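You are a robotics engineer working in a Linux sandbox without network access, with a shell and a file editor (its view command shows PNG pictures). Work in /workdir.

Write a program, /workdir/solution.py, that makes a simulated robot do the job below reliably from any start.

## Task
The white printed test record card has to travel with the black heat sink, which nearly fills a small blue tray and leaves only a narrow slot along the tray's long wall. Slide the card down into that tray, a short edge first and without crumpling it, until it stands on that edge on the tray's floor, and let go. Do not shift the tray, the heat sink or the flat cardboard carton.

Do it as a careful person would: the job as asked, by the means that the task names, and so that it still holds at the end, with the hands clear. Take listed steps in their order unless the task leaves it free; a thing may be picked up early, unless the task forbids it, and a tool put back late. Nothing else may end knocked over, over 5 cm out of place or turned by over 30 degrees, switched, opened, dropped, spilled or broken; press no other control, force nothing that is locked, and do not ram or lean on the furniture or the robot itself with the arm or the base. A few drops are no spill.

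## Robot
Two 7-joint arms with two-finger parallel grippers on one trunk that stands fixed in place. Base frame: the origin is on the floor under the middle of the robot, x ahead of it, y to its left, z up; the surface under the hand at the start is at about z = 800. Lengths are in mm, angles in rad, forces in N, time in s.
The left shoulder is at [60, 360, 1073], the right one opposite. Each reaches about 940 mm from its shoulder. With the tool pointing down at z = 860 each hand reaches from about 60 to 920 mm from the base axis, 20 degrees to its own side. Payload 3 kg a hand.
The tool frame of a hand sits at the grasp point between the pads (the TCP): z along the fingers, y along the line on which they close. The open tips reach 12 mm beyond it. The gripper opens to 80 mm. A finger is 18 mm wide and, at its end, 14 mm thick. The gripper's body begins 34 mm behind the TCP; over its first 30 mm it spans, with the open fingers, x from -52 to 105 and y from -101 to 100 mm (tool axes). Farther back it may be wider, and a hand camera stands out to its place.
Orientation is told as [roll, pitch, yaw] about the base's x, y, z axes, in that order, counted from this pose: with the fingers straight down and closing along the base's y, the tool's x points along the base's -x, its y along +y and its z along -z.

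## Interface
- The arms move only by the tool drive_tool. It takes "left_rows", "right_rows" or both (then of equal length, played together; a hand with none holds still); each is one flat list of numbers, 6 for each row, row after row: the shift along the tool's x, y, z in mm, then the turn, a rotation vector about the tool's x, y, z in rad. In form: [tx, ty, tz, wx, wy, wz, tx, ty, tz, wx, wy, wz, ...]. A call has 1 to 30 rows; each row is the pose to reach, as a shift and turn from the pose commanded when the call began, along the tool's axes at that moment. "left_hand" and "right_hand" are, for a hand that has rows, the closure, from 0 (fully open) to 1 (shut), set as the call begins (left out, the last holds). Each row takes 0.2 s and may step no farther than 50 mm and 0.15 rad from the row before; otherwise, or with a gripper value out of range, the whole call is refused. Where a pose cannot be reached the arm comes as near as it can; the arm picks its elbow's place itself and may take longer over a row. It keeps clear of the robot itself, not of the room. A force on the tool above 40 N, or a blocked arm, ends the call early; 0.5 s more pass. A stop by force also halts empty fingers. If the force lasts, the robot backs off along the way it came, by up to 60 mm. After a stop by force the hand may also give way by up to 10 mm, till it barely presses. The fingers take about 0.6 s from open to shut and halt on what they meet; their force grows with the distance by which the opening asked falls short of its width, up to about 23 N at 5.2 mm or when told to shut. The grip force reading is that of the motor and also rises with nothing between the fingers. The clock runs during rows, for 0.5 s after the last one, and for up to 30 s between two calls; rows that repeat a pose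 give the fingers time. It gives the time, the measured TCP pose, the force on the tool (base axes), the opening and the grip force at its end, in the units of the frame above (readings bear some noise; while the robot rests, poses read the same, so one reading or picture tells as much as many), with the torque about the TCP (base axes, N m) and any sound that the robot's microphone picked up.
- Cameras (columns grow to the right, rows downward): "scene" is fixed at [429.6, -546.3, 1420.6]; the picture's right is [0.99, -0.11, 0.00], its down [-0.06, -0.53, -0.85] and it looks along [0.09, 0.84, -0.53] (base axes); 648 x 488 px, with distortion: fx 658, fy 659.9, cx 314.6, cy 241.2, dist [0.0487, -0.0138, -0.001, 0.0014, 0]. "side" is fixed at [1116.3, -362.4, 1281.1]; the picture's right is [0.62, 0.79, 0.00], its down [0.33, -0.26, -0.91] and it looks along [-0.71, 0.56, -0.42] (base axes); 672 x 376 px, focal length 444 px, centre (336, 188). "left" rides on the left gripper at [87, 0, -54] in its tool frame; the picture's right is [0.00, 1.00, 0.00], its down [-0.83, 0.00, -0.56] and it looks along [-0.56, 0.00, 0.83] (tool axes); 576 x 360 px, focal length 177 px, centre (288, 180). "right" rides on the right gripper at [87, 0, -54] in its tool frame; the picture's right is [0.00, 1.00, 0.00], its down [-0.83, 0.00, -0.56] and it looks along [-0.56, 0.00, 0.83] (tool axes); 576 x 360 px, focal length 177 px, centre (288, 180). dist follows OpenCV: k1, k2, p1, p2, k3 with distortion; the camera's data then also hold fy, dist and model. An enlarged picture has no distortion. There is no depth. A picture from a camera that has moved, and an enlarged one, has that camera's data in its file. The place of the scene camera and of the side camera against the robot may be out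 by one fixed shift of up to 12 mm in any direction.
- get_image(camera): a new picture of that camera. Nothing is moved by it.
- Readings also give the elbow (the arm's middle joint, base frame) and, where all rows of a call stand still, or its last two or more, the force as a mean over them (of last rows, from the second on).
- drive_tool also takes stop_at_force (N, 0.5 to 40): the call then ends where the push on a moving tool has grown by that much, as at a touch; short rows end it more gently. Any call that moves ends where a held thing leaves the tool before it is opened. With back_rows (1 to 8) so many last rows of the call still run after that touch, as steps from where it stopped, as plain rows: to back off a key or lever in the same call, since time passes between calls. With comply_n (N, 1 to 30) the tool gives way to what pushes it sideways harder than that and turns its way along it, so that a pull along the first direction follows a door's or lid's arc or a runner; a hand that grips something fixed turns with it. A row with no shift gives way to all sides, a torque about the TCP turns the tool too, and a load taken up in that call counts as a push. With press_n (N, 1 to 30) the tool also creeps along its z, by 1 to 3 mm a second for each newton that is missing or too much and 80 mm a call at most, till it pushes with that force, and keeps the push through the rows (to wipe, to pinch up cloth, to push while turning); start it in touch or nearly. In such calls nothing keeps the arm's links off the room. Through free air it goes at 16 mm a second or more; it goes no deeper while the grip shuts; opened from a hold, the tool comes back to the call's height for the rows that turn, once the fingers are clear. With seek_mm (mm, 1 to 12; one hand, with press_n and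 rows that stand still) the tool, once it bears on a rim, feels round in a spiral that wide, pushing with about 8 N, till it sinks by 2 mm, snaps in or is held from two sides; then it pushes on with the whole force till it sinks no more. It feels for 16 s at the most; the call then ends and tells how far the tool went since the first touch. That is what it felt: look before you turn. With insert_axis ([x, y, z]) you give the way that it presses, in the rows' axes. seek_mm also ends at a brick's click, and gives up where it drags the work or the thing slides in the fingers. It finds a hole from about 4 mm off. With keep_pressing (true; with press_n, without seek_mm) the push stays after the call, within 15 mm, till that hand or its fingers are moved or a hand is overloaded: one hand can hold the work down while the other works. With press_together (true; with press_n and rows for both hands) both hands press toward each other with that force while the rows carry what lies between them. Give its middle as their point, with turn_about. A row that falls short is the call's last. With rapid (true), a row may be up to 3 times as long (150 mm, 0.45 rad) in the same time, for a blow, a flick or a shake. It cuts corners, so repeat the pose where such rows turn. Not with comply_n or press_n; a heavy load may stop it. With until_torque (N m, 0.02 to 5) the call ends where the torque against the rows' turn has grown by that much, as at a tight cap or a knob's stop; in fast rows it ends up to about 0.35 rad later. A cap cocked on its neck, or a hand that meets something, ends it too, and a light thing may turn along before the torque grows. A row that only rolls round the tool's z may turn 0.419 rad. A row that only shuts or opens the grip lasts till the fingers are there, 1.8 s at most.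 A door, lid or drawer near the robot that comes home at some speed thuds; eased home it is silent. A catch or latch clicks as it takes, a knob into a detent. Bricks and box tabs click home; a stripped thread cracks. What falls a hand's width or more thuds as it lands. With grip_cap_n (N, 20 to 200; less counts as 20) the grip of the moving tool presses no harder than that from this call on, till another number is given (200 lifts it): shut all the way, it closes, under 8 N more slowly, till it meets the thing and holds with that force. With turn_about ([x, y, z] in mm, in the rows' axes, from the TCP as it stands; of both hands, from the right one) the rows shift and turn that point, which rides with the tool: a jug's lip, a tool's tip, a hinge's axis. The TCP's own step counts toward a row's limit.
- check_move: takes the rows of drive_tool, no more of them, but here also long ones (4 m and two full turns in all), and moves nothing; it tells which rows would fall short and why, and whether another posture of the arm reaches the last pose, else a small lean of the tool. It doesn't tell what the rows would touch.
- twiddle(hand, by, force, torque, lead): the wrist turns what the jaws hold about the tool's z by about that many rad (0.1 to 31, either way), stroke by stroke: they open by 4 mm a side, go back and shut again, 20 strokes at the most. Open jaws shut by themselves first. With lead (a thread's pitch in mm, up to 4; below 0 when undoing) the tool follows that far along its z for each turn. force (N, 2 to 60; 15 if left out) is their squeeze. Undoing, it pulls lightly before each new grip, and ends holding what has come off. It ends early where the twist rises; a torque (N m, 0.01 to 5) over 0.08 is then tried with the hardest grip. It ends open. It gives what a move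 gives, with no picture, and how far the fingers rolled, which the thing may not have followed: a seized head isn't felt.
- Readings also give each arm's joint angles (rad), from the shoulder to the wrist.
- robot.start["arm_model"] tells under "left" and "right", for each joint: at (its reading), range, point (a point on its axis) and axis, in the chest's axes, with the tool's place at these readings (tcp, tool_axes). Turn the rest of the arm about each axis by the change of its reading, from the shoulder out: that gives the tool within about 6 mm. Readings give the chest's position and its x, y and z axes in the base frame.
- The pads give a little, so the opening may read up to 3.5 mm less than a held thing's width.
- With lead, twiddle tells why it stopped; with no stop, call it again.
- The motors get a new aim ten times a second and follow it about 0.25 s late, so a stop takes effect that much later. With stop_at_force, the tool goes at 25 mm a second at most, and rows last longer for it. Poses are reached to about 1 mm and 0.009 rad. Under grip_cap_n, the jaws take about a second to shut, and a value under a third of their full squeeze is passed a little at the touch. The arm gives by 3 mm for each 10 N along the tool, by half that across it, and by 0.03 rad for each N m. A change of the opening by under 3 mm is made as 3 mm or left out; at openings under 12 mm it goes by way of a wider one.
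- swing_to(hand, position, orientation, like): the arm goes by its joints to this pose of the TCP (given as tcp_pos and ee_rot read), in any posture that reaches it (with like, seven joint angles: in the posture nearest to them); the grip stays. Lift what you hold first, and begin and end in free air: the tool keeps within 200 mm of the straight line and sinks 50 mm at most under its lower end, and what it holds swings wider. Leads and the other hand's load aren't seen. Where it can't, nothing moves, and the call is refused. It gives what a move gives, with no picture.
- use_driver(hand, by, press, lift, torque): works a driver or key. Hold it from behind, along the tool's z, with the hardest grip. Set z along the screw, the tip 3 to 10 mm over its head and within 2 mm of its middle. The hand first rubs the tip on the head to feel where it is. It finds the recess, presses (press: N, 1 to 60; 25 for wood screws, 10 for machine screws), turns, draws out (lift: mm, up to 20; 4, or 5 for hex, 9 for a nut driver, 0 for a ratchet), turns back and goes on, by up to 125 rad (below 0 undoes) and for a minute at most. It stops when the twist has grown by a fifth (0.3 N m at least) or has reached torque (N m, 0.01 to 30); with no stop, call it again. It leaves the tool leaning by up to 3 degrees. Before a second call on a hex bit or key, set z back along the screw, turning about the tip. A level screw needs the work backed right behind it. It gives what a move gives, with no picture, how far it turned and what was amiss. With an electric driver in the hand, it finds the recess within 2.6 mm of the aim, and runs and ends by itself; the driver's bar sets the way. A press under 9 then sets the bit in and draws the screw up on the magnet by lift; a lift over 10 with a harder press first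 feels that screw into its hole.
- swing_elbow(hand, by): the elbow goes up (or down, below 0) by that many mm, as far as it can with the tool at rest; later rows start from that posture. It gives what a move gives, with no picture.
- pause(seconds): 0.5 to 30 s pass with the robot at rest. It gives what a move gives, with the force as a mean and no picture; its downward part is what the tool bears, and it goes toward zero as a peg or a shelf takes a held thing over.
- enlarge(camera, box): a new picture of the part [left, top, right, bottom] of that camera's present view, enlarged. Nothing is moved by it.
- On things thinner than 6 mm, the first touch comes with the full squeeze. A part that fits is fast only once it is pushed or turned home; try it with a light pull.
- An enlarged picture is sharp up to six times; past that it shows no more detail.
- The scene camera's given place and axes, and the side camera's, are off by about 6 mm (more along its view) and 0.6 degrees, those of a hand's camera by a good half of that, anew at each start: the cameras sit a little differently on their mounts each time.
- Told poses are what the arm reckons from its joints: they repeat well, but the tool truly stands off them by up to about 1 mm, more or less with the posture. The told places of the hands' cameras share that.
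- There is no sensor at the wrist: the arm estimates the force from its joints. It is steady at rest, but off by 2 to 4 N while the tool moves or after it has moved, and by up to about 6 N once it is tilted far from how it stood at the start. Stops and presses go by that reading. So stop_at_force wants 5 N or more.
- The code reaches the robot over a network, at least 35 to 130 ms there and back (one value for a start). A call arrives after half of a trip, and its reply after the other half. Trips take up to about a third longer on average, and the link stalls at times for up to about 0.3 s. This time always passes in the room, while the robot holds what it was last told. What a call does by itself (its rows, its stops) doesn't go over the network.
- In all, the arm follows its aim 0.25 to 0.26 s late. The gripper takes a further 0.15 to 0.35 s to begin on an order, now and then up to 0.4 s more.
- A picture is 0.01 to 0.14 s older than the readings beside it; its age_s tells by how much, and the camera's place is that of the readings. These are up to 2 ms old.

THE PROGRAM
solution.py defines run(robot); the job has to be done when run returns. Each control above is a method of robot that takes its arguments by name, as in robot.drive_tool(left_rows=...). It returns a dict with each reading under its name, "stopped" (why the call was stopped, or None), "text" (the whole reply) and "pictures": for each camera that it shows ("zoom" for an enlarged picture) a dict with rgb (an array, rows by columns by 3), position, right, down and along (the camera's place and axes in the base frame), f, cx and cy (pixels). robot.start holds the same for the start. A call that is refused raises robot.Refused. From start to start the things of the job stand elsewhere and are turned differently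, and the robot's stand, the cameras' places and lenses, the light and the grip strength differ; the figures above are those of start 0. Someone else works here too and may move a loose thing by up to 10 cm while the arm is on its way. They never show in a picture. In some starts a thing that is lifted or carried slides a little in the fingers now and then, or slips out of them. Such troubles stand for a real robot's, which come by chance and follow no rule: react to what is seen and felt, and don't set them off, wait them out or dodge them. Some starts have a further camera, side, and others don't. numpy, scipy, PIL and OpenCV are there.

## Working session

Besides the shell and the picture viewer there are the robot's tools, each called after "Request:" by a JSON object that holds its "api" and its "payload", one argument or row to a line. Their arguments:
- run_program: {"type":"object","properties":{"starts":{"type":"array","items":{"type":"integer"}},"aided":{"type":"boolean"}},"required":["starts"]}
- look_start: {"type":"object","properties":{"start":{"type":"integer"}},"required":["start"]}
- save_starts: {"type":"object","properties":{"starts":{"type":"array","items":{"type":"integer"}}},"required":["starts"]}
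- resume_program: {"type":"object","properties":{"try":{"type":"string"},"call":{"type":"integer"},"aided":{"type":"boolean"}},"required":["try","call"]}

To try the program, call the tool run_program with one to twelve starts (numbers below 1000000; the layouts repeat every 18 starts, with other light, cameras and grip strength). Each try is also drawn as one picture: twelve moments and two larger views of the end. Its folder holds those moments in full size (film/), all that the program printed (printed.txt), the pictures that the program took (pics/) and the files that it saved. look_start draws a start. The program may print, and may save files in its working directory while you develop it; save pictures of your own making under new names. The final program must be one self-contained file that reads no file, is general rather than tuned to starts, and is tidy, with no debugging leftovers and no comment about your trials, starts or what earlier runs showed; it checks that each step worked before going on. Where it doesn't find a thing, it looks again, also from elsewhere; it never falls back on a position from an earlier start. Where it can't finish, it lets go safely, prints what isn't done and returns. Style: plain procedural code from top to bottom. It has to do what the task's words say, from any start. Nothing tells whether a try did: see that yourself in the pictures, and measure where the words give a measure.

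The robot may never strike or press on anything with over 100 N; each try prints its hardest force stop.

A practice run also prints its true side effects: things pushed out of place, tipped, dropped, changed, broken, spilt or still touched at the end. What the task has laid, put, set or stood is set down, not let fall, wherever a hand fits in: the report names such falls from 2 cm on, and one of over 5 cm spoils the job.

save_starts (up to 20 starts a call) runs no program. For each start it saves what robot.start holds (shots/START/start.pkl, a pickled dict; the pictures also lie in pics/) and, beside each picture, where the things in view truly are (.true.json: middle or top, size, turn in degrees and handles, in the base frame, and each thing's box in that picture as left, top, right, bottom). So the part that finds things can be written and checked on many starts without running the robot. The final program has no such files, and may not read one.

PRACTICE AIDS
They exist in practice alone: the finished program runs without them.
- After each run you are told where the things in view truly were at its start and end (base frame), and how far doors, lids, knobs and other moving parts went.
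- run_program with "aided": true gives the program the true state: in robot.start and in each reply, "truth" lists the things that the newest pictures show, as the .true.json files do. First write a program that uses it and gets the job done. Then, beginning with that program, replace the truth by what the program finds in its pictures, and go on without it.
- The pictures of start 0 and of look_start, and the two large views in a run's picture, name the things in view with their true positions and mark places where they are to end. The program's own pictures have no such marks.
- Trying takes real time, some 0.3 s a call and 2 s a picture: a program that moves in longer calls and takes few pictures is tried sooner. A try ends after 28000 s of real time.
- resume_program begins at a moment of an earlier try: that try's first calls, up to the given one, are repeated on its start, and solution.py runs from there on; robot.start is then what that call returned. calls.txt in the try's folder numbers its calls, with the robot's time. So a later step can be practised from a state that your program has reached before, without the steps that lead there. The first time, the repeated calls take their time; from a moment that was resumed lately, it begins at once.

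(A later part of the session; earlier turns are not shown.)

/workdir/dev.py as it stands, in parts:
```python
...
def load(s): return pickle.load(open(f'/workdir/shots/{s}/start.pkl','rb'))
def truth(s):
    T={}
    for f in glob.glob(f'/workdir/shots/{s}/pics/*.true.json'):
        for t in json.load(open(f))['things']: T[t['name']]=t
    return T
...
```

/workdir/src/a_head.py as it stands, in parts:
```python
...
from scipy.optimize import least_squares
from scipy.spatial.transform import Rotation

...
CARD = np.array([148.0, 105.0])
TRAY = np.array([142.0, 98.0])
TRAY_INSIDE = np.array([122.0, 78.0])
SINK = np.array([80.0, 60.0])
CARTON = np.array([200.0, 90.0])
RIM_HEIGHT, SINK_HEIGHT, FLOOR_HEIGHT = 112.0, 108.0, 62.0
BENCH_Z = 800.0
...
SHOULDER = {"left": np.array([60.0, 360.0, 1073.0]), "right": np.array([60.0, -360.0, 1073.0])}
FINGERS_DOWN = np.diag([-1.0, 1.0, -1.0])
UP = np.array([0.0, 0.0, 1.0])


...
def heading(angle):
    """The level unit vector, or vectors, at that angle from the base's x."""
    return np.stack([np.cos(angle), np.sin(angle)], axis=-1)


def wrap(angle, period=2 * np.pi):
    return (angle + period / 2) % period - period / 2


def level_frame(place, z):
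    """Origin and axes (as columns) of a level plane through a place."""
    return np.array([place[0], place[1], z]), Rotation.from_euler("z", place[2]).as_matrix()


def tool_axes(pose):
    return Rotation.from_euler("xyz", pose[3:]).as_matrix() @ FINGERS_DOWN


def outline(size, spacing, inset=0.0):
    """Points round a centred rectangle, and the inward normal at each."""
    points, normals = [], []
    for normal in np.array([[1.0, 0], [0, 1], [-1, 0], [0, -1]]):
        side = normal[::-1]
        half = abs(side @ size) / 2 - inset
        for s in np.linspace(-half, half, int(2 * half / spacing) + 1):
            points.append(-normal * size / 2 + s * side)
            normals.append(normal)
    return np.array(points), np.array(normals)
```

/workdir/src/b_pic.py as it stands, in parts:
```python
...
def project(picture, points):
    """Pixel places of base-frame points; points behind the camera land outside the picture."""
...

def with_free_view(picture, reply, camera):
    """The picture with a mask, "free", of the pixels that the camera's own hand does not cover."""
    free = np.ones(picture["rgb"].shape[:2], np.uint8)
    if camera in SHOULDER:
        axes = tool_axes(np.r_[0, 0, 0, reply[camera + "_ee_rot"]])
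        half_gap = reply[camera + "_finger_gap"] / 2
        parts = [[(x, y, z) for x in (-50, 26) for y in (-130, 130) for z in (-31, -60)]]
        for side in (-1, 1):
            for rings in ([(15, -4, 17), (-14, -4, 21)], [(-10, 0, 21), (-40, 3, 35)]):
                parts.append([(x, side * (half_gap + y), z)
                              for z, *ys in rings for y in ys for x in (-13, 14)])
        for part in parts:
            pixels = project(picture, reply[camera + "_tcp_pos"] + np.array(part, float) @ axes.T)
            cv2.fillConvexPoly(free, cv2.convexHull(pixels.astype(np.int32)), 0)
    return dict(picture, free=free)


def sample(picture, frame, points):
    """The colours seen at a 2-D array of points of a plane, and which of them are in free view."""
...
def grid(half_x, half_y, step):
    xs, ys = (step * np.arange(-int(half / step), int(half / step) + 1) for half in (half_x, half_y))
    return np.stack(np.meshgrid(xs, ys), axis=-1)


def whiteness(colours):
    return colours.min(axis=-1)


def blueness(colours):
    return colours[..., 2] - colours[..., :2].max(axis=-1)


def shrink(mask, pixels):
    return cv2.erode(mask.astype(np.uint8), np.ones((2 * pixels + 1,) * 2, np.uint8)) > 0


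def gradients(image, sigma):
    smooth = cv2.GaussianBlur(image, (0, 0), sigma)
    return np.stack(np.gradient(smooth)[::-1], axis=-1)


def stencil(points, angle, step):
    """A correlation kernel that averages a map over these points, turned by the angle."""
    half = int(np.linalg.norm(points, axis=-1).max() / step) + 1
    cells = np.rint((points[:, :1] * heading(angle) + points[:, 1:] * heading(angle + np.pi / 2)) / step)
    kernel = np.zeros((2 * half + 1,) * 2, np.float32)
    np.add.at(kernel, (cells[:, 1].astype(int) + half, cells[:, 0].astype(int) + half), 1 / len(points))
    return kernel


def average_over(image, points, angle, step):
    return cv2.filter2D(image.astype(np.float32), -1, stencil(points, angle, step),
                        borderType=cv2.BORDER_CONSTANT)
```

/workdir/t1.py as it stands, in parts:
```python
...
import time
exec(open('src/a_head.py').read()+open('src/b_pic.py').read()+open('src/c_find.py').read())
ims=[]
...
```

```bash
cd /workdir; python3 - <<'E'
s=open('src/a_head.py').read()
s=s.replace('''FINGERS_DOWN = np.diag([-1.0, 1.0, -1.0])
UP = np.array([0.0, 0.0, 1.0])
''','''PARKED = {"left": np.array([400.0, 430, 1130, 0, 0, 0]), "right": np.array([500.0, -300, 1130, 0, 0, 0])}
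FREE_YAW = {"left": -0.785, "right": 0.785}  # the middle of the wrist's range, from the arm's heading
FINGERS_DOWN = np.diag([-1.0, 1.0, -1.0])
HAND_CAMERA = np.array([87.0, 0.0, -54.0])
FINGERTIP = 12.7
TRAVEL_Z = BENCH_Z + 190

# The method.
DRAG_FORCE = 17.0
OVERHANG = 44.0  # of the card's short edge over the bench's edge
GRIP_DEPTH = 18.0  # from that edge to the TCP

readings = {}  # the robot's newest readings


class Unfinished(Exception):
    """A step that cannot be done; its text tells which."""
''')
s=s.replace('''Rotation.from_euler("xyz", pose[3:])''','''Rotation.from_euler("xyz", pose[..., 3:])''')
s=s.replace('''def level_frame(''','''def turned(points, angle):
    """Level points or vectors, turned about the vertical."""
    return points[..., :1] * heading(angle) + points[..., 1:] * heading(angle + np.pi / 2)


def box_distance(points, place, size):
    """How far level points lie outside a rectangle; below zero inside it."""
    excess = np.abs(turned(points - place[..., :2], -place[..., 2])) - size / 2
    return np.linalg.norm(np.maximum(excess, 0), axis=-1) + np.minimum(excess.max(axis=-1), 0)


def level_frame(''')
open('src/a_head.py','w').write(s)
s=open('src/b_pic.py').read()
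s=s.replace("np.rint((points[:, :1] * heading(angle) + points[:, 1:] * heading(angle + np.pi / 2)) / step)","np.rint(turned(points, angle) / step).astype(int) + half")
s=s.replace("(cells[:, 1].astype(int) + half, cells[:, 0].astype(int) + half)","(cells[:, 1], cells[:, 0])")
s=s.replace("def with_free_view(picture, reply, camera)","def with_free_view(picture, camera)").replace("reply[","readings[")
s+='''def take_picture(robot, camera, around=None):
    """A new picture; with base-frame points given, enlarged to the part that holds them."""
    picture = robot.get_image(camera=camera)["pictures"][camera] if around is None else None
    if around is not None:
        view = nominal_view(camera)
        pixels = project(view, around)
        low, high = np.maximum(pixels.min(axis=0), 0), np.minimum(pixels.max(axis=0), [576, 360])
        box = [int(v) for v in (*low, *high)]
        picture = robot.enlarge(camera=camera, box=box)["pictures"]["zoom"]
    return with_free_view(picture, camera)


def nominal_view(hand):
    pose = hand_pose(hand); axes = tool_axes(pose)
    return dict(position=pose[:3] + axes @ HAND_CAMERA, right=axes[:, 1], down=axes @ [-0.826, 0, -0.563],
                along=axes @ [-0.563, 0, 0.826], f=177.4, cx=288, cy=180)


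def fit_edges(picture, frame, points, normals, feature, ranges, polarity=1, free_depth=False):
    """Shift and turn a flat outline in its plane till it lies on the picture's edges.

    The feature rises along the normals (polarity 1) or may step either way (polarity 0). With
    free_depth the plane may shift along its normal too. Gives the new frame, and which points are
    in view and which have found their edge.
    """
    for reach in ranges:
        offsets = np.arange(-reach - 3, reach + 3.1, 0.25)
        tangents = turned(normals, np.pi / 2)
        strips = [sample(picture, frame, (points + s * tangents)[:, None] + offsets[:, None] * normals[:, None])
                  for s in (-1.5, -0.5, 0.5, 1.5)]
        profiles = np.mean([feature(colours) for colours, _ in strips], axis=0)
        seen = np.all([free[:, len(offsets) // 2 - 12:len(offsets) // 2 + 13] for _, free in strips], axis=(0, 2))
        rise = np.gradient(cv2.GaussianBlur(profiles, (15, 1), 2.0), 0.25, axis=1)
        rise = (rise if polarity else np.abs(rise)) * np.all([free for _, free in strips], axis=0)
        peak = (rise * np.exp(-0.5 * (offsets / reach) ** 2))[:, 12:-12].argmax(axis=1) + 12
        window = peak[:, None] + np.arange(-6, 7)
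        near = np.take_along_axis(rise, window, axis=1)
        weight = np.maximum(near - 0.5 * near.max(axis=1, keepdims=True), 0) + 1e-9
        shift = (weight * offsets[window]).sum(axis=1) / weight.sum(axis=1)
        found = seen & (near.max(axis=1) > 2.5)
        if found.sum() < 10:
            return frame, seen, np.zeros_like(found)
        origin, axes = frame
        eye = (picture["position"] - origin) @ axes
        hits = points + shift[:, None] * normals

        def misfit(change):
            on_plane = hits + (eye[:2] - hits) * change[3] / eye[2]
            return np.sum((turned(on_plane - change[:2], -change[2] / 100) - points) * normals, axis=1)

        stiffness = np.array([0.02, 0.02, 0.02, 0.05 if free_depth else 100])
        change = np.zeros(4)
        for scale in (reach / 2, 0.6):
            change = least_squares(lambda c: np.r_[misfit(c)[found], stiffness * c], change,
                                   loss="cauchy", f_scale=scale).x
        frame = (origin + axes @ change[[0, 1, 3]], axes @ Rotation.from_euler("z", change[2] / 100).as_matrix())
    return frame, seen, found & (np.abs(misfit(change)) < 1.2)


def side_support(normals, found):
    """For a rectangle's four sides, the share of each that has found its edge."""
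    return np.array([found[normals @ heading(k * np.pi / 2) > 0.5].mean() for k in range(4)])


def frame_place(frame):
    origin, axes = frame
    return np.array([origin[0], origin[1], np.arctan2(axes[1, 0], axes[0, 0])])


'''
open('src/b_pic.py','w').write(s)
E
cat > src/c_find.py <<'E'
# ---------------------------------------------------------------- finding the things

def spot_bench(pictures):
    """The bench's front edge as a place whose angle points along it to the right, and the
    distances from there to the bench's left (below zero) and right end.

    The top is much brighter than the floor. Its front edge is the longest such step that has the
    right shoulder on its dark side; the ends are sought square to it.
    """
    shoulder = SHOULDER["right"][:2]
    points = grid(750, 750, 4.0) + [640, 510]
    places, slopes = [], []
    for picture in pictures:
        colours, free = sample(picture, level_frame([*shoulder, 0], BENCH_Z), points)
        light = np.log(whiteness(colours) + 20)
        slope = gradients(light, 1.0)
        strength = np.linalg.norm(slope, axis=-1)
        broad = np.sum(gradients(light, 6.0) * slope, axis=-1) / (strength + 1e-6)
        edge = shrink(free, 3) & (strength > 0.07) & (broad > 0.02) & (blueness(colours) < 25)
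        places.append(points[edge])
        slopes.append(slope[edge])
    places, slopes = np.concatenate(places), np.concatenate(slopes)

    def longest_edge(angle, low, high):
        rise = slopes @ heading(angle)
        square = rise > 0.94 * np.linalg.norm(slopes, axis=1)
        offsets = np.arange(low, high, 2.0)
        votes = np.histogram(places[square] @ heading(angle), offsets, weights=rise[square])[0]
        votes = cv2.GaussianBlur(votes.astype(np.float32)[None], (0, 0), 2.0)[0]
        return votes.max(), offsets[votes.argmax()] + 1

    angles = np.radians(np.arange(-20, 100, 0.25))
    edges = np.array([longest_edge(angle, 300, 850) for angle in angles])
    best = edges[:, 0].argmax()
    if edges[best, 0] < 5:
        return None
    inward = angles[best]
    left, right = longest_edge(inward - np.pi / 2, -900, 0), longest_edge(inward + np.pi / 2, -1000, -200)
    return dict(edge=np.r_[shoulder + edges[best, 1] * heading(inward), inward - np.pi / 2],
                left=left[1] if left[0] > 2 else -900.0, right=-right[1] if right[0] > 2 else 1000.0)


def on_bench(bench, points):
    """Level points as distances along the bench's front edge and inward from it."""
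    return turned(points - bench["edge"][:2], -bench["edge"][2])


def from_bench(bench, points):
    return turned(np.asarray(points, float), bench["edge"][2]) + bench["edge"][:2]


def refine_edge(picture, bench, along):
    """The bench with its front edge trued up on a close picture of the stretch about `along`."""
    points = np.stack([np.arange(-220.0, 221, 5), np.zeros(89)], axis=1)
    normals = np.tile([0.0, 1.0], (len(points), 1))
    frame = level_frame([*from_bench(bench, [along, 0]), bench["edge"][2]], BENCH_Z)
    frame, _, found = fit_edges(picture, frame, points, normals, whiteness, (14, 4))
    place = frame_place(frame)
    if found.sum() < 30 or abs(wrap(place[2] - bench["edge"][2])) > 0.07:
        return bench
    return dict(bench, edge=np.r_[place[:2] - along * heading(place[2]), place[2]])


def spot_tray(picture, centre, reach):
    """The score and place of the best match for a blue rim round a dark grey middle."""
    step = 4.0
    points = grid(reach, reach, step)
    colours, free = sample(picture, level_frame([*centre, 0], BENCH_Z + RIM_HEIGHT), points)
    blue = free & (blueness(colours) > 20 + 0.2 * colours[..., 2])
    dark = free & ~blue & (colours.max(axis=-1) < 150)
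    rim = outline((TRAY + TRAY_INSIDE) / 2, step)[0]
    around = outline(TRAY + 20, step)[0]
    middle = grid(*(SINK / 2 - 8), step).reshape(-1, 2)
    best = 0.0, None
    for angle in np.radians(np.arange(-90, 90, 5)):
        score = (average_over(blue, rim, angle, step) ** 2 * average_over(dark, middle, angle, step)
                 * (1 - 0.5 * average_over(blue, around, angle, step)))
        cell = np.unravel_index(score.argmax(), score.shape)
        if score[cell] > best[0]:
            best = score[cell], np.r_[points[cell] + centre, angle]
    return best


def spot_card(picture, centre, reach):
    """The score and place of the best match for a pale, sharp-edged card lying on the bench."""
    step = 3.0
    points = grid(reach, reach, step)
    colours, free = sample(picture, level_frame([*centre, 0], BENCH_Z), points)
    white = whiteness(colours)
    pale = ~free | ((white > 0.7 * colours.max(axis=-1)) & (white > 110))
    slope = (gradients(white, 0.8) - gradients(white, 3.0)) * shrink(free, 2)[..., None]
    border, normals = outline(CARD, step, inset=4)
    face = grid(*(CARD / 2 - 6), 2 * step).reshape(-1, 2)
    best = 0.0, None
    for angle in np.radians(np.arange(-90, 90, 4)):
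        sides = []
        for turn in np.arange(4) * np.pi / 2:
            rise = slope @ heading(angle + turn) - 0.5 * np.abs(slope @ heading(angle + turn + np.pi / 2))
            side = border[normals @ heading(turn) > 0.5]
            sides.append(average_over(np.tanh(np.maximum(rise, 0) / 3), side, angle, step))
        score = np.tensordot([0.25, 0.375, 0.25, 0.125], np.sort(sides, axis=0), 1)
        score *= average_over(pale, face, angle, step) ** 2
        cell = np.unravel_index(score.argmax(), score.shape)
        if score[cell] > best[0]:
            best = score[cell], np.r_[points[cell] + centre, angle]
    return best


def fit_lying_card(picture, guess):
    """The exact place of a card that lies near the guess, or None where its edges are not there."""
    points, normals = outline(CARD, 4.0, inset=4)
    frame, _, found = fit_edges(picture, level_frame(guess, BENCH_Z), points, normals, whiteness, (9, 4), free_depth=True)
    support = np.sort(side_support(normals, found))
    if support[1] < 0.25 or support.mean() < 0.45 or abs(frame[0][2] - BENCH_Z) > 12:
        return None
    return frame_place(frame)


def find_clutter(picture, bench, tray, card):
    """Level points at which something other than card, tray and carton breaks the smooth bench top."""
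    step = 2.0
    points = grid(450, 450, step) + card[:2]
    colours, free = sample(picture, level_frame([0, 0, 0], BENCH_Z), points)
    light = np.log(cv2.GaussianBlur(whiteness(colours), (0, 0), 0.8) + 20)
    dent = cv2.morphologyEx(light, cv2.MORPH_BLACKHAT, np.ones((7, 7), np.uint8))
    stack = np.array([[*(tray[:2] + corner), z] for size, z in ((CARTON, 0), (CARTON, FLOOR_HEIGHT), (TRAY, RIM_HEIGHT))
                      for corner in turned(outline(size + 30, 500)[0], tray[2])]) + [0, 0, BENCH_Z]
    eye = picture["position"]
    cast = eye[:2] + (stack[:, :2] - eye[:2]) * (eye[2] - BENCH_Z) / (eye[2] - stack[:, 2:])
    hidden = np.zeros(free.shape, np.uint8)
    cv2.fillConvexPoly(hidden, cv2.convexHull(((cast - points[0, 0]) / step).astype(np.int32)), 1)
    open_top = shrink(free, 4) & (hidden == 0) & (box_distance(points, card, CARD) > 6) & (bench_margin(bench, points) > 20)
    low, tall = open_top & (dent > 0.22), open_top & (blueness(colours) > 45)
    return [np.unique(np.rint(points[mask] / 10), axis=0) * 10 for mask in (low | tall, tall)]


def bench_margin(bench, points):
    """How far level points lie inside the bench's front edge and ends."""
    along, inward = np.moveaxis(on_bench(bench, points), -1, 0)
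    return np.minimum(inward, np.minimum(along - bench["left"], bench["right"] - along))


E
cat > src/d_move.py <<'E'
# ---------------------------------------------------------------- moving the arms

def middle_yaw(hand, position):
    """The yaw at which the wrist is in the middle of its range, with the tool at that position."""
    offset = position[..., :2] - SHOULDER[hand][:2]
    return np.arctan2(offset[..., 1], offset[..., 0]) + FREE_YAW[hand]


def unwound(hand, pose):
    """The pose with its yaw counted within the wrist's range."""
    middle = middle_yaw(hand, pose)
    return np.r_[pose[:5], middle + wrap(pose[5] - middle)]


def hand_pose(hand):
    return unwound(hand, np.r_[readings[hand + "_tcp_pos"], readings[hand + "_ee_rot"]])


def in_reach(hand, poses):
    """Whether the arm reaches these poses without stretching, folding or rolling to its ends."""
    fingers = tool_axes(poses.reshape(-1, 6))[:, :, 2].reshape(poses.shape[:-1] + (3,))
    flange = poses[..., :3] - 207 * fingers - SHOULDER[hand]
    axial = np.sum(flange * fingers, axis=-1)
    stretch = np.hypot(axial, np.linalg.norm(flange - axial[..., None] * fingers, axis=-1) - 88)
    return (stretch > 280) & (stretch < 700) & (np.abs(poses[..., 5] - middle_yaw(hand, poses)) < 2.6)


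def drive(robot, hand, waypoints, step=45.0, turn=0.13, gap=None, rest=0, **options):
    """Move a hand through poses, by at most `step` and `turn` a row. Gives why it stopped, or None."""
    poses = [hand_pose(hand)]
    for waypoint in waypoints:
        change = waypoint - poses[-1]
        count = int(max(np.linalg.norm(change[:3]) / step, np.abs(change[3:]).sum() / turn)) + 1
        poses += list(np.linspace(poses[-1], waypoint, count + 1)[1:])
    poses = np.array(poses[1:] + poses[-1:] * rest)
    if gap is not None:
        options[hand + "_hand"] = 1 - gap / 80
    begin = hand_pose(hand)
    for part in np.array_split(poses, (len(poses) + 29) // 30):
        axes = tool_axes(begin)
        rows = np.c_[(part[:, :3] - begin[:3]) @ axes, Rotation.from_matrix(axes.T @ tool_axes(part)).as_rotvec()]
        readings.update(robot.drive_tool(**{hand + "_rows": rows.ravel().tolist()}, **options))
        if readings["stopped"]:
            return readings["stopped"]
        begin = part[-1]
    return None


def has_arrived(hand, pose, within=4.0):
    now = hand_pose(hand)
    angle = Rotation.from_matrix(tool_axes(now).T @ tool_axes(pose)).magnitude()
    return np.linalg.norm(now[:3] - pose[:3]) < within and angle < within / 100


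def raised(pose, by):
    return pose + [0, 0, by, 0, 0, 0]


def travel(robot, hand, pose, gap=None):
    """Take an empty hand to a pose by a way over everything on the bench. Tells whether it got there."""
    now = hand_pose(hand)
    way = [raised(end, TRAVEL_Z - end[2]) for end in (now, pose) if end[2] < TRAVEL_Z - 20]
    for _ in range(2):
        drive(robot, hand, way + [pose], gap=gap)
        if readings["stopped"] or has_arrived(hand, pose):
            break
        way = []
    return has_arrived(hand, pose)


def viewing_pose(hand, eye, target):
    """The pose that puts the hand's camera at `eye`, with the target clear above the fingers."""
    sight = target - eye
    pitch = 0.42 - np.arctan2(np.hypot(*sight[:2]), -sight[2])
    pose = np.array([0, 0, 0, 0, pitch, np.arctan2(sight[1], sight[0])])
    pose[:3] = eye - tool_axes(pose) @ HAND_CAMERA
    return unwound(hand, pose)


def overhead_pose(hand, target, facing, height):
    """A pose that looks down on the target, drawn toward the shoulder as far as the reach demands."""
    back = SHOULDER[hand][:2] - target[:2]
    for retreat in range(0, 500, 20):
        eye = target[:2] - 0.35 * height * heading(facing) + retreat * back / np.linalg.norm(back)
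        pose = viewing_pose(hand, np.r_[eye, target[2] + height], target)
        if in_reach(hand, pose):
            break
    return pose


E
cat > src/e_drag.py <<'E'
# ---------------------------------------------------------------- dragging the card to the edge

def card_on_bench(bench, card):
    """The card's middle along and inward of the front edge, and its turn from square to that edge."""
    return np.r_[on_bench(bench, card[:2]), wrap(card[2] - bench["edge"][2] - np.pi / 2, np.pi)]


def grasp_stretch(bench, tray):
    """The stretch of the front edge at which the right hand has room to take the card from the side."""
    carton_end = on_bench(bench, tray[:2] + turned(outline(CARTON, 500)[0], tray[2]))[:, 0].max()
    low = min(max(carton_end + 125, 190), bench["right"] - 75)
    return low, min(max(low + 40, 320), bench["right"] - 75)


def ready_to_grasp(bench, tray, card):
    along, inward, askew = card_on_bench(bench, card)
    low, high = grasp_stretch(bench, tray)
    return low - 15 < along < high + 30 and abs(CARD[0] / 2 - inward - OVERHANG - 2) < 8 and abs(askew) < 0.12


def plan_route(bench, tray, card, clutter):
    """Places for the card, closely spaced: it goes by a corner to a free spot, turns square to
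    the edge there, and goes out over the edge. The route is short and keeps clear of other things."""
    along, inward, askew = card_on_bench(bench, card)
    low, high = grasp_stretch(bench, tray)
    out = CARD[0] / 2 - OVERHANG
    keys = []
    for goal in np.linspace(low, high, 4):
        spot = [goal, out + 45 * abs(np.sin(askew))]
        for corner in [np.array(spot)] + list(grid(250, 150, 50).reshape(-1, 2) + [goal, 220]):
            keys.append([[along, inward, askew], [*corner, askew], [*spot, askew], [*spot, 0], [goal, out, 0]])
    keys = np.array(keys)
    lengths = np.linalg.norm(np.diff(keys, axis=1) * [1, 1, 100], axis=-1)
    keys = np.concatenate([from_bench(bench, keys[..., :2]), keys[..., 2:] + card[2] - askew], axis=-1)
    places = np.linspace(keys[:, :-1], keys[:, 1:], 9, axis=2)[:, :, 1:]
    rim = places[..., None, :2] + turned(outline(CARD, 25)[0], places[..., None, 2])
    crowding = 3 * np.maximum(25 - box_distance(rim, tray, CARTON).min(axis=-1), 0)
    crowding += 0.3 * np.maximum(125 - box_distance(places[..., :2], tray, CARTON), 0)
    if len(clutter):
        crowding += 2 * np.maximum(15 - box_distance(clutter, places[..., None, :], CARD).min(axis=-1), 0)
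    best = np.sum(lengths * (1 + crowding.mean(axis=-1) / 10), axis=1).argmin()
    legs = [np.linspace(a, b, int(length / 12) + 2)[1:] for a, b, length in zip(keys[best], keys[best, 1:], lengths[best]) if length > 0.5]
    return np.concatenate([card[None]] + legs)


def pressing_poses(route, holds):
    """Tool poses, by hold and place on the route. A hold is where the fingertips press, in the
    card's axes, the tool's yaw from the card's and its pitch."""
    pitch = holds[:, None, 3]
    yaw = route[:, 2] + holds[:, None, 2]
    forward = FINGERTIP * np.sin(pitch) - 8 * np.sign(pitch) * np.cos(pitch)
    position = route[:, :2] + turned(holds[:, None, :2], route[:, 2]) + forward[..., None] * heading(yaw)
    z = BENCH_Z + FINGERTIP * np.cos(pitch) + 8 * np.abs(np.sin(pitch))
    return np.stack(np.broadcast_arrays(position[..., 0], position[..., 1], z, 0, pitch, yaw), axis=-1)


def plan_drag(bench, tray, route, tall):
    """The hand, finger gap and hold that take the card farthest along the route, and how many of its places."""
    holds = np.array([[a, b, yaw - route[0, 2], pitch] for a in range(-54, 55, 18) for b in range(-36, 37, 18)
                      for yaw in route[0, 2] % (np.pi / 12) + np.arange(-15, 17) * np.pi / 12 for pitch in (0, 0.25, 0.48)])
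    body = outline(np.array([157.0, 202.0]), 35)[0] - [26.5, 0]
    turning = np.abs(route[:, 2] - route[0, 2]) > 0.02
    best = -np.inf, None
    for hand, gap in ((hand, gap) for hand in ("right", "left") for gap in (62.0, 16.0)):
        tips = holds[:, None, :2] + (gap / 2 + 7) * np.array([[-1], [1]]) * heading(holds[:, None, 2] + np.pi / 2)
        on_card = -box_distance(tips, np.zeros(3), CARD).max(axis=1)
        usable = (on_card > 13) & in_reach(hand, pressing_poses(route[:1], holds))[:, 0]
        if not usable.any():
            continue
        poses = pressing_poses(route, holds[usable])
        tips = route[:, None, :2] + turned(tips[usable, None], route[:, None, 2])
        hull = poses[..., None, :2] + turned(body, poses[..., None, 5])
        room = box_distance(hull, tray, CARTON).min(axis=-1)
        if len(tall):
            room = np.minimum(room, cKDTree(tall).query(hull, distance_upper_bound=60)[0].min(axis=-1))
        good = in_reach(hand, poses) & (room > 12) & (bench_margin(bench, tips).min(axis=-1) > 16)
        good &= ~turning | (gap > 50)
        count = np.cumprod(good, axis=1).sum(axis=1)
        merit = (count - 3 * (hand == "left") - 3 * holds[usable, 3] - 1.0 * (gap < 50) + np.minimum(on_card[usable], 20) / 40
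                 + np.minimum(room.min(axis=1), 40) / 40 - 0.2 * np.abs(poses[:, 0, 5] - hand_pose(hand)[5]))
        merit[count < 2] = -np.inf
        if merit.max() > best[0]:
            best = merit.max(), (hand, gap, holds[usable][merit.argmax()], count[merit.argmax()])
    if best[1] is None:
        raise Unfinished("no hand can press on the card where it lies")
    return best[1]


def drag_card(robot, bench, tray, card, clutter, tall):
    """One stroke of the fingertips along the card's route. Gives where the card should be after it."""
    route = plan_route(bench, tray, card, clutter)
    hand, gap, hold, count = plan_drag(bench, tray, route, tall)
    poses = pressing_poses(route[:count], hold[None])[0]
    other = "left" if hand == "right" else "right"
    if not has_arrived(other, PARKED[other], 20):
        travel(robot, other, PARKED[other])

    def card_is_there():
        seen = fit_lying_card(take_picture(robot, hand), card)
        return seen is not None and np.linalg.norm(seen[:2] - card[:2]) < 9 and abs(wrap(seen[2] - card[2])) < 0.08

    if travel(robot, hand, raised(poses[0], 30), gap) and card_is_there():
        drive(robot, hand, [raised(poses[0], 8)], step=12)
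        touched = drive(robot, hand, [raised(poses[0], -8)], step=4, stop_at_force=6)
        if touched and abs(hand_pose(hand)[2] - poses[0, 2]) < 5 and card_is_there():
            poses[:, 2] = hand_pose(hand)[2]
            press = dict(press_n=DRAG_FORCE)
            if hold[3]:
                press["insert_axis"] = (-tool_axes(poses[0])[2]).tolist()
            drive(robot, hand, [poses[0]], rest=3, **press)
            drive(robot, hand, poses[1:], step=14, **press)
            card = route[count - 1]
    drive(robot, hand, [raised(hand_pose(hand), 30)], step=15)
    if hand == "left":
        travel(robot, hand, PARKED[hand])
    return card


def look_for_card(robot, bench, guess):
    """The card's place and the picture that shows it: near the guess at first, then anywhere."""
    for facing in bench["edge"][2] + np.array([0, np.pi / 2, np.pi]):
        for _ in range(2):
            travel(robot, "right", overhead_pose("right", np.r_[guess[:2], BENCH_Z], facing, 250), 80)
            picture = take_picture(robot, "right")
            score, place = spot_card(picture, guess[:2], 260)
            card = fit_lying_card(picture, place) if score > 0.3 else None
            if card is not None:
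                return card, picture
            pictures = [picture, take_picture(robot, "scene"), take_picture(robot, "left")]
            score, place = max((spot_card(p, from_bench(bench, [100, 250]), 600) for p in pictures), key=lambda found: found[0])
            if score < 0.5:
                break
            guess = place
    raise Unfinished("the card is not to be seen on the bench")


def bring_card_to_edge(robot, bench, tray, guess):
    """Drag the card till a short edge juts over the front edge. Gives the trued bench and the card's place."""
    for _ in range(8):
        card, picture = look_for_card(robot, bench, guess)
        bench = refine_edge(picture, bench, np.clip(card_on_bench(bench, card)[0], *grasp_stretch(bench, tray)))
        if ready_to_grasp(bench, tray, card):
            return bench, card
        guess = drag_card(robot, bench, tray, card, *find_clutter(picture, bench, tray, card))
    raise Unfinished("the card does not follow the fingers to the bench's edge")


E
sed -i 's/^from scipy.spatial.transform import Rotation/from scipy.spatial import cKDTree\nfrom scipy.spatial.transform import Rotation/' src/a_head.py
python3 - <<'E'
s=open('/workdir/src/a_head.py').read()
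s=s.replace('''        for s in np.linspace(-half, half, int(2 * half / spacing) + 1):''','''        for s in np.linspace(-half, half, int(2 * half / spacing) + 2):''')
open('/workdir/src/a_head.py','w').write(s)
E
cat > t3.py <<'E'
from dev import *
import time
exec(''.join(open('src/'+n+'.py').read() for n in ['a_head','b_pic','c_find','d_move','e_drag']))
for s in range(18):
    d=load(s); readings.update(d); P={k:with_free_view(p,k) for k,p in d['pictures'].items()}; T=truth(s)
    b=spot_bench([P['left'],P['right']]); b['edge'][2]=-np.pi/4
    pl=lambda t: np.r_[t['centre'][:2],np.radians(t['yaw'])]
    tray=pl(T['small blue tray']); card=pl(T['test record card']); card[2]=wrap(card[2],np.pi)
    out='%2d %s %s'%(s,np.round(card_on_bench(b,card)*[1,1,57.3]),np.round(grasp_stretch(b,tray))); t=time.time()
    for k in range(4):
        if ready_to_grasp(b,tray,card): break
        r=plan_route(b,tray,card,np.zeros((0,2))); hand,gap,hold,n=plan_drag(b,tray,r,np.zeros((0,2)))
        p=pressing_poses(r[:n],hold[None])[0]
        card=r[n-1]; out+=' | %s g%.0f %s yaw %.0f>%.0f %d/%d %s'%(hand[0],gap,np.round(hold[[0,1,3]],2),np.degrees(p[0,5]),np.degrees(p[-1,5]),n,len(r),np.round(card_on_bench(b,card)*[1,1,57.3]))
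    print(out,'%.1fs'%(time.time()-t))
E
python3 t3.py
```

```text
 0 [173. 130.  19.] [190 320] | r g62 [18.  0.  0.] yaw 34>15 14/14 [190.  30.   0.] 0.2s
 1 [427.  67. -51.] [276. 320.] | r g62 [0. 0. 0.] yaw 9>60 21/21 [320.  30.   0.] 0.1s
 2 [299.  45. -84.] [276. 320.] | r g62 [18.  0.  0.] yaw 6>90 21/21 [305.  30.   0.] 0.2s
 3 [365. 170.   8.] [190 320] | r g62 [18.    0.    0.25] yaw 188>180 16/16 [320.  30.   0.] 0.1s
 4 [410. 146. -53.] [276. 320.] | r g62 [0.   0.   0.48] yaw 157>210 22/22 [320.  30.   0.] 0.1s
 5 [287. 110.  41.] [190 320] | r g62 [18.  0.  0.] yaw 41>0 15/15 [277.  30.   0.] 0.1s
 6 [405. 123.   4.] [330. 370.] | r g62 [18.  0.  0.] yaw 4>0 12/12 [370.  30.   0.] 0.1s
 7 [275. 223. -32.] [265. 320.] | r g62 [0.   0.   0.48] yaw 178>210 23/23 [283.  30.   0.] 0.1s
 8 [427. 107.  12.] [281. 321.] | r g62 [18.    0.    0.25] yaw 192>180 15/15 [321.  30.   0.] 0.1s
 9 [430. 110. -53.] [251. 320.] | r g62 [0.   0.   0.25] yaw 157>210 22/22 [320.  30.   0.] 0.1s
10 [201. 215.  84.] [190 320] | r g62 [-18.   -36.     0.25] yaw 219>135 29/30 [190.  41.   0.] | r g62 [-18.   0.   0.] yaw 15>15 2/2 [190.  30.   0.] 0.2s
11 [406.  78. -88.] [191. 320.] | r g62 [18.  0.  0.] yaw 2>90 26/26 [320.  30.   0.] 0.2s
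12 [244. 189.  21.] [190 320] | r g62 [18.    0.    0.48] yaw 201>180 19/19 [233.  30.   0.] 0.1s
13 [262. 165. -31.] [276. 320.] | r g62 [18.    0.    0.25] yaw 164>195 18/18 [276.  30.   0.] 0.1s
14 [  2. 301.  58.] [190 320] | l g62 [-18.  36.   0.] yaw -167>-225 40/41 [190.  40.   0.] | r g62 [-18.   0.   0.] yaw 15>15 2/2 [190.  30.   0.] 0.5s
15 [184. 123.   5.] [190 320] | r g62 [18.  0.  0.] yaw 5>0 11/11 [190.  30.   0.] 0.2s
16 [438. 140. -90.] [325. 365.] | r g62 [-18.   -18.     0.48] yaw 195>208 12/28 [365.  75. -77.] | r g62 [18.    0.    0.48] yaw 133>210 18/18 [365.  30.   0.] 0.1s
17 [425. 159.  28.] [250. 320.] | r g62 [18.    0.    0.48] yaw 208>180 21/21 [320.  30.   0.] 0.1s
```

```bash
cd /workdir; cat > src/f_grasp.py <<'E'
# ---------------------------------------------------------------- taking the card

def take_card(robot, bench, card):
    """Pinch the jutting end of the card by its faces and stand the card up over the bench."""
    inward = bench["edge"][2] + np.pi / 2
    inward += wrap(card[2] - inward, np.pi)
    length = CARD[0] - GRIP_DEPTH
    far_edge = card[:2] + CARD[0] / 2 * heading(inward)

    def holding(rise, lift=0.0, ahead=0.0):
        """The tool's pose with the card risen by an angle about its far edge, and that edge moved."""
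        return np.r_[far_edge + (ahead - length * np.cos(rise)) * heading(inward),
                     BENCH_Z + lift + length * np.sin(rise), np.pi / 2 - rise, 0, inward - np.pi / 2]

    before = holding(0, ahead=-55)
    drive(robot, "right", [holding(0.8, lift=120, ahead=-55), raised(before, 130), before], gap=40)
    if not has_arrived("right", before):
        raise Unfinished("the right hand does not get level with the card")
    drive(robot, "right", [holding(0)], step=12)
    drive(robot, "right", [holding(0)], gap=0, rest=4)
    drive(robot, "right", [holding(0, lift=25)], step=10)
    return drive(robot, "right", [holding(rise, 25 + 15 * rise, 25 * rise) for rise in np.linspace(0, np.pi / 2, 22)[1:]], step=25)


E
cat > src/z_dev.py <<'E'
U=np.array([1,-1,0])/2**.5; V=np.array([1,1,0])/2**.5
def tr(name,r):
    for t in r.get('truth',[]):
        if t['name']==name: return t
def show(tag,h='right'):
    r=readings; p=hand_pose(h)
    print(tag,h[0],'t=%.1f'%r['clock'],'uvz %.1f %.1f %.1f'%(p[:3]@U,p[:3]@V,p[2]),np.round(p[3:],3),'F',r[h+'_contact_force'],'gap',r[h+'_finger_gap'],'q',np.round(r[h+'_joint angles'],2).tolist(),(r['stopped'] or '')[:110])
_drive=drive
def drive(robot,hand,waypoints,**kw):
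    r=_drive(robot,hand,waypoints,**kw)
    e=hand_pose(hand)-waypoints[-1]
    show('  drive e%.1f/%.3f'%(np.linalg.norm(e[:3]),np.abs(e[3:]).max()),hand)
    extra=[l for l in readings['text'].split('\n') if not l.startswith(('left_','right_','chest','clock','right joints','left joints','stopped'))]
    if extra: print('     TEXT',extra)
    return r
class Spy:
    def __init__(s,r): s.r=r; s.last=r.start; s.n=0
    def __getattr__(s,k):
        f=getattr(s.r,k)
        if k not in ('get_image','enlarge'): return f
        def g(**kw):
            o=f(**kw); s.last=o; c=tr('test record card',o)
            if c: print('    [%s %s] true card uvz %.0f %.0f %.0f yaw %.0f tilt %.0f z %s'%(k,kw['camera'],np.array(c['centre'])@U,np.array(c['centre'])@V,c['centre'][2],c['yaw'],c['tilt'],c['foot_top_z']))
            return o
        return g
_fl=fit_lying_card
def fit_lying_card(p,g):
    c=_fl(p,g); print('    lying card',None if c is None else 'uv %.1f %.1f yaw %.1f'%(c[:2]@U[:2],c[:2]@V[:2],np.degrees(c[2]))); return c
_re=refine_edge
def refine_edge(p,b,a):
    n=_re(p,b,a); print('    edge v %.1f ang %.2f'%(from_bench(n,[a,0])@V[:2],np.degrees(n['edge'][2])),'KEPT' if n is b else ''); return n
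_pd=plan_drag
def plan_drag(b,t,r,tall):
    o=_pd(b,t,r,tall); print('    drag',o[0],o[1],np.round(o[2],2),o[3],len(r),'tall',len(tall)); return o
_fc=find_clutter
def find_clutter(*a):
    o=_fc(*a); print('    clutter',len(o[0]),len(o[1]),[(int(p@U[:2]),int(p@V[:2])) for p in o[0][::max(1,len(o[0])//6)]]); return o
E
cat > src/z_main1.py <<'E'
def run(robot):
    robot=Spy(robot); readings.update(robot.start)
    P={k:with_free_view(p,k) for k,p in robot.start['pictures'].items()}
    t=tr('small blue tray',robot.start); tray=np.r_[t['centre'][:2],np.radians(t['yaw'])]
    c=tr('test record card',robot.start)
    bench=spot_bench([P['left'],P['right']])
    T=np.r_[tray[:2],912]
    box=np.array([[*(tray[:2]+q),z] for q in turned(outline(TRAY+50,500)[0],tray[2]) for z in (912,)])
    travel(robot,'left',overhead_pose('left',T,tray[2],200))
    take_picture(robot,'left',box)
    travel(robot,'left',PARKED['left'])
    bench,card=bring_card_to_edge(robot,bench,tray,np.array(c['centre']))
    take_card(robot,bench,card)
    slot=T-31*V
    eye=slot+np.array([0,300,160.])
    travel(robot,'left',viewing_pose('left',eye,slot+[0,0,50]))
    now=hand_pose('right')
    over=np.r_[slot[:2],912+130+25,0,0,tray[2]]
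    drive(robot,'right',[raised(now,over[2]-now[2]),over],step=25)
    box2=np.r_[box,[slot+s*U*75+[0,0,195] for s in (-1,1)]]
    take_picture(robot,'left',box2); take_picture(robot,'right')
    drive(robot,'right',[raised(over,-55)],step=6)
    take_picture(robot,'left',box2); take_picture(robot,'right')
    drive(robot,'right',[raised(over,-72)],step=3)
    take_picture(robot,'left',box2)
    drive(robot,'right',[raised(over,-72)],gap=40,rest=5)
    drive(robot,'right',[raised(over,0)],step=15)
    take_picture(robot,'left',box2); take_picture(robot,'right')
E
cat src/{a_head,b_pic,c_find,d_move,e_drag,f_grasp,z_dev,z_main1}.py > solution.py
```

```text
(no output)
```

Request:
{"api": "run_program", "payload": {
  "starts": [0,16],
  "aided": true
}}

```text
start 0: the program ran to its end; ended at 62 s after 38 calls; force stops 0; side effects: none; picture: runs/005_start0/film.png
truly, at the start (base frame, mm): test record card middle [682.0, 21.0, 800.0], turned 64.0 degrees; small box top [483.0, 200.0, 862.0], turned -45.0 degrees; heat sink middle [488.0, 205.0, 885.0], turned -45.0 degrees; small blue tray middle [483.0, 200.0, 885.0], turned -45.0 degrees; flat carton middle [481.0, 198.0, 829.0], turned -45.0 degrees; parts bin middle [813.0, 467.0, 863.0], turned -45.0 degrees
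truly, at the end (base frame, mm): test record card middle [452.0, 172.0, 935.0], turned 45.0 degrees; small box top [483.0, 200.0, 862.0], turned -45.0 degrees; heat sink middle [488.0, 205.0, 885.0], turned -45.0 degrees; small blue tray middle [483.0, 200.0, 885.0], turned -45.0 degrees; flat carton middle [481.0, 198.0, 829.0], turned -45.0 degrees; blue screw tray middle [686.0, 615.0, 831.0], turned -45.0 degrees
.72, -0.09, 0.74, 0.48] 
  drive e1.5/0.009 r t=30.7 uvz 522.4 401.5 990.0 [-0.005  0.087 -0.79 ] F [1.2, 1.6, 0.8] gap 80.1 q [0.39, 0.41, 0.03, 1.71, 0.08, 1.06, 1.17] 
    [get_image right] true card uvz 524 398 800 yaw 50 tilt 0 z [800.0, 800.0]
    lying card uv 526.0 401.1 yaw 50.1
    edge v 367.9 ang -44.62 
  drive e1.2/0.005 r t=35.5 uvz 536.6 290.3 799.0 [ 1.574 -0.005 -0.691] F [-0.6, 4.7, 0.6] gap 40.0 q [-0.04, 0.71, 0.11, 2.33, 2.3, 1.45, -1.54] 
  drive e0.6/0.004 r t=37.3 uvz 531.6 345.4 799.9 [ 1.567  0.003 -0.693] F [-1.1, 2.6, 0.2] gap 40.0 q [0.01, 0.75, 0.16, 2.2, 2.37, 1.36, -1.51] 
  drive e0.5/0.003 r t=38.9 uvz 531.5 345.4 800.2 [ 1.57  -0.002 -0.693] F [-0.8, 3.4, 1.2] gap 0.0 q [0.01, 0.76, 0.15, 2.2, 2.37, 1.36, -1.52] 
  drive e1.0/0.005 r t=40.1 uvz 530.3 345.2 825.7 [ 1.571  0.    -0.701] F [-0.1, 4.6, 0.3] gap 0.0 q [0.01, 0.68, 0.17, 2.24, 2.39, 1.34, -1.5] 
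  drive e0.9/0.009 r t=44.9 uvz 516.2 513.5 979.3 [ 0.009 -0.004 -0.691] F [0.1, 0.7, 0.8] gap 0.0 q [0.68, 0.79, -0.29, 1.15, 0.22, 1.22, 1.09] 
  drive e0.6/0.003 l t=49.3 uvz 58.5 593.4 1097.1 [ 0.    -0.801 -1.574] F [-2.1, -1.9, -2.1] gap 80.1 q [0.72, -0.62, -0.98, 2.45, 0.32, 1.2, -1.83] 
  drive e1.7/0.005 r t=53.5 uvz 198.8 452.5 1066.1 [ 0.002  0.    -0.79 ] F [0.3, 1.0, 1.0] gap 0.0 q [1.09, 0.39, -0.19, 1.55, 0.08, 1.2, 1.67] 
    [enlarge left] true card uvz 197 453 1013 yaw -21 tilt 90 z [938.0, 1087.0]
    [get_image right] true card uvz 197 453 1013 yaw -22 tilt 90 z [938.0, 1087.0]
  drive e1.6/0.004 r t=56.2 uvz 201.4 452.8 1011.8 [-0.004 -0.003 -0.784] F [-0.4, -0.2, 0.3] gap 0.0 q [1.12, 0.44, -0.23, 1.63, 0.11, 1.09, 1.65] 
    [enlarge left] true card uvz 199 452 958 yaw -56 tilt 90 z [884.0, 1033.0]
    [get_image right] true card uvz 199 452 958 yaw -56 tilt 90 z [884.0, 1033.0]
  drive e0.7/0.003 r t=58.2 uvz 200.6 451.6 994.6 [ 0.003  0.002 -0.785] F [-0.3, 0.3, 1.0] gap 0.0 q [1.12, 0.45, -0.22, 1.66, 0.11, 1.04, 1.65] 
    [enlarge left] true card uvz 197 452 942 yaw -2 tilt 90 z [867.0, 1016.0]
  drive e0.7/0.003 r t=60.1 uvz 199.7 452.1 995.5 [-0.003 -0.003 -0.783] F [0.9, 0.1, 0.3] gap 40.0 q [1.12, 0.45, -0.22, 1.65, 0.11, 1.05, 1.65] 
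  drive e0.8/0.003 r t=61.7 uvz 200.0 451.2 1067.2 [ 0.003  0.001 -0.784] F [0.3, 0.3, -0.5] gap 40.0 q [1.12, 0.39, -0.22, 1.56, 0.09, 1.2, 1.66] 
    [enlarge left] true card uvz 198 441 935 yaw 45 tilt 82 z [862.0, 1009.0]
    [get_image right] true card uvz 198 441 935 yaw 45 tilt 82 z [862.0, 1009.0]

start 16: the program crashed; ended at 63 s after 52 calls; force stops 0; side effects: none; picture: runs/005_start16/film.png
truly, at the start (base frame, mm): test record card middle [914.0, -129.0, 800.0], turned -45.0 degrees; small box top [686.0, 121.0, 862.0], turned -45.0 degrees; heat sink middle [691.0, 126.0, 885.0], turned -45.0 degrees; small blue tray middle [686.0, 121.0, 885.0], turned -45.0 degrees; flat carton middle [684.0, 118.0, 829.0], turned -45.0 degrees
truly, at the end (base frame, mm): test record card middle [914.0, -129.0, 800.0], turned -45.0 degrees; small box top [686.0, 121.0, 862.0], turned -45.0 degrees; heat sink middle [691.0, 126.0, 885.0], turned -45.0 degrees; small blue tray middle [686.0, 121.0, 885.0], turned -45.0 degrees; flat carton middle [684.0, 118.0, 829.0], turned -45.0 degrees; steel pin middle [1073.0, 12.0, 804.0], turned -45.0 degrees
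62.2 q [0.3, 1.12, -0.01, 0.5, 0.0, 1.44, -0.12] 
     TEXT ['right hand out of reach, approached as far as the arm can: row 1 (row 1: the arm is stretched; short by 4.0 mm and 0.052 rad)']
  drive e20.5/0.000 r t=56.4 uvz 674.7 507.1 1016.8 [-0.019 -0.092  0.422] F [1.5, -0.5, 0.0] gap 62.2 q [0.3, 1.13, -0.01, 0.44, -0.0, 1.48, -0.12] 
     TEXT ['right hand out of reach, approached as far as the arm can: row 2 (row 2: the arm is stretched; short by 10.0 mm and 0.0 rad)']
  drive e0.8/0.002 r t=58.3 uvz 670.3 508.1 1014.3 [ 0.002 -0.204 -0.169] F [0.8, -0.4, 1.6] gap 79.9 q [0.39, 0.87, -0.12, 0.94, -0.0, 1.15, 0.49] 
    [get_image right] true card uvz 738 555 800 yaw -45 tilt 0 z [800.0, 800.0]
    lying card uv 738.4 557.0 yaw -45.4
    edge v 417.2 ang -44.98 
    clutter 10 0 [(735, 763), (728, 770), (749, 763), (742, 770), (735, 777), (763, 763), (756, 770), (770, 770), (657, 1110), (742, 1195)]
    drag right 62.0 [-18.   -18.     4.19   0.48] 21 28 tall 0
  drive e174.3/3.023 r t=61.5 uvz 676.5 509.9 1010.8 [-0.016 -0.103  0.374] F [0.9, 0.2, 0.5] gap 62.2 q [0.3, 1.12, -0.0, 0.48, -0.0, 1.44, -0.07] 
     TEXT ['right hand out of reach, approached as far as the arm can: row 1 (row 1: the arm is stretched; short by 1.0 mm and 0.052 rad)']
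  drive e171.5/2.973 r t=62.3 uvz 676.0 508.1 1007.3 [-0.016 -0.092  0.424] F [1.0, -0.9, 2.6] gap 62.2 q [0.3, 1.12, 0.0, 0.49, -0.0, 1.44, -0.12] 
     TEXT ['right hand out of reach, approached as far as the arm can: row 1 (row 1: the arm is stretched; short by 4.0 mm and 0.052 rad)']
  drive e20.6/0.002 r t=63.2 uvz 674.5 506.9 1016.8 [-0.017 -0.094  0.424] F [1.0, -0.4, 0.8] gap 62.2 q [0.3, 1.16, -0.0, 0.39, -0.0, 1.49, -0.12] 
     TEXT ['right hand out of reach, approached as far as the arm can: row 2 (row 2: the arm is stretched; short by 11.0 mm and 0.0 rad)']
Traceback (most recent call last):
  File "solution.py", line 691, in run
    bench,card=bring_card_to_edge(robot,bench,tray,np.array(c['centre']))
               ~~~~~~~~~~~~~~~~~~^^^^^^^^^^^^^^^^^^^^^^^^^^^^^^^^^^^^^^^^
  File "solution.py", line 616, in bring_card_to_edge
    raise Unfinished("the card does not follow the fingers to the bench's edge")
<run_path>.Unfinished: the card does not follow the fingers to the bench's edge
```

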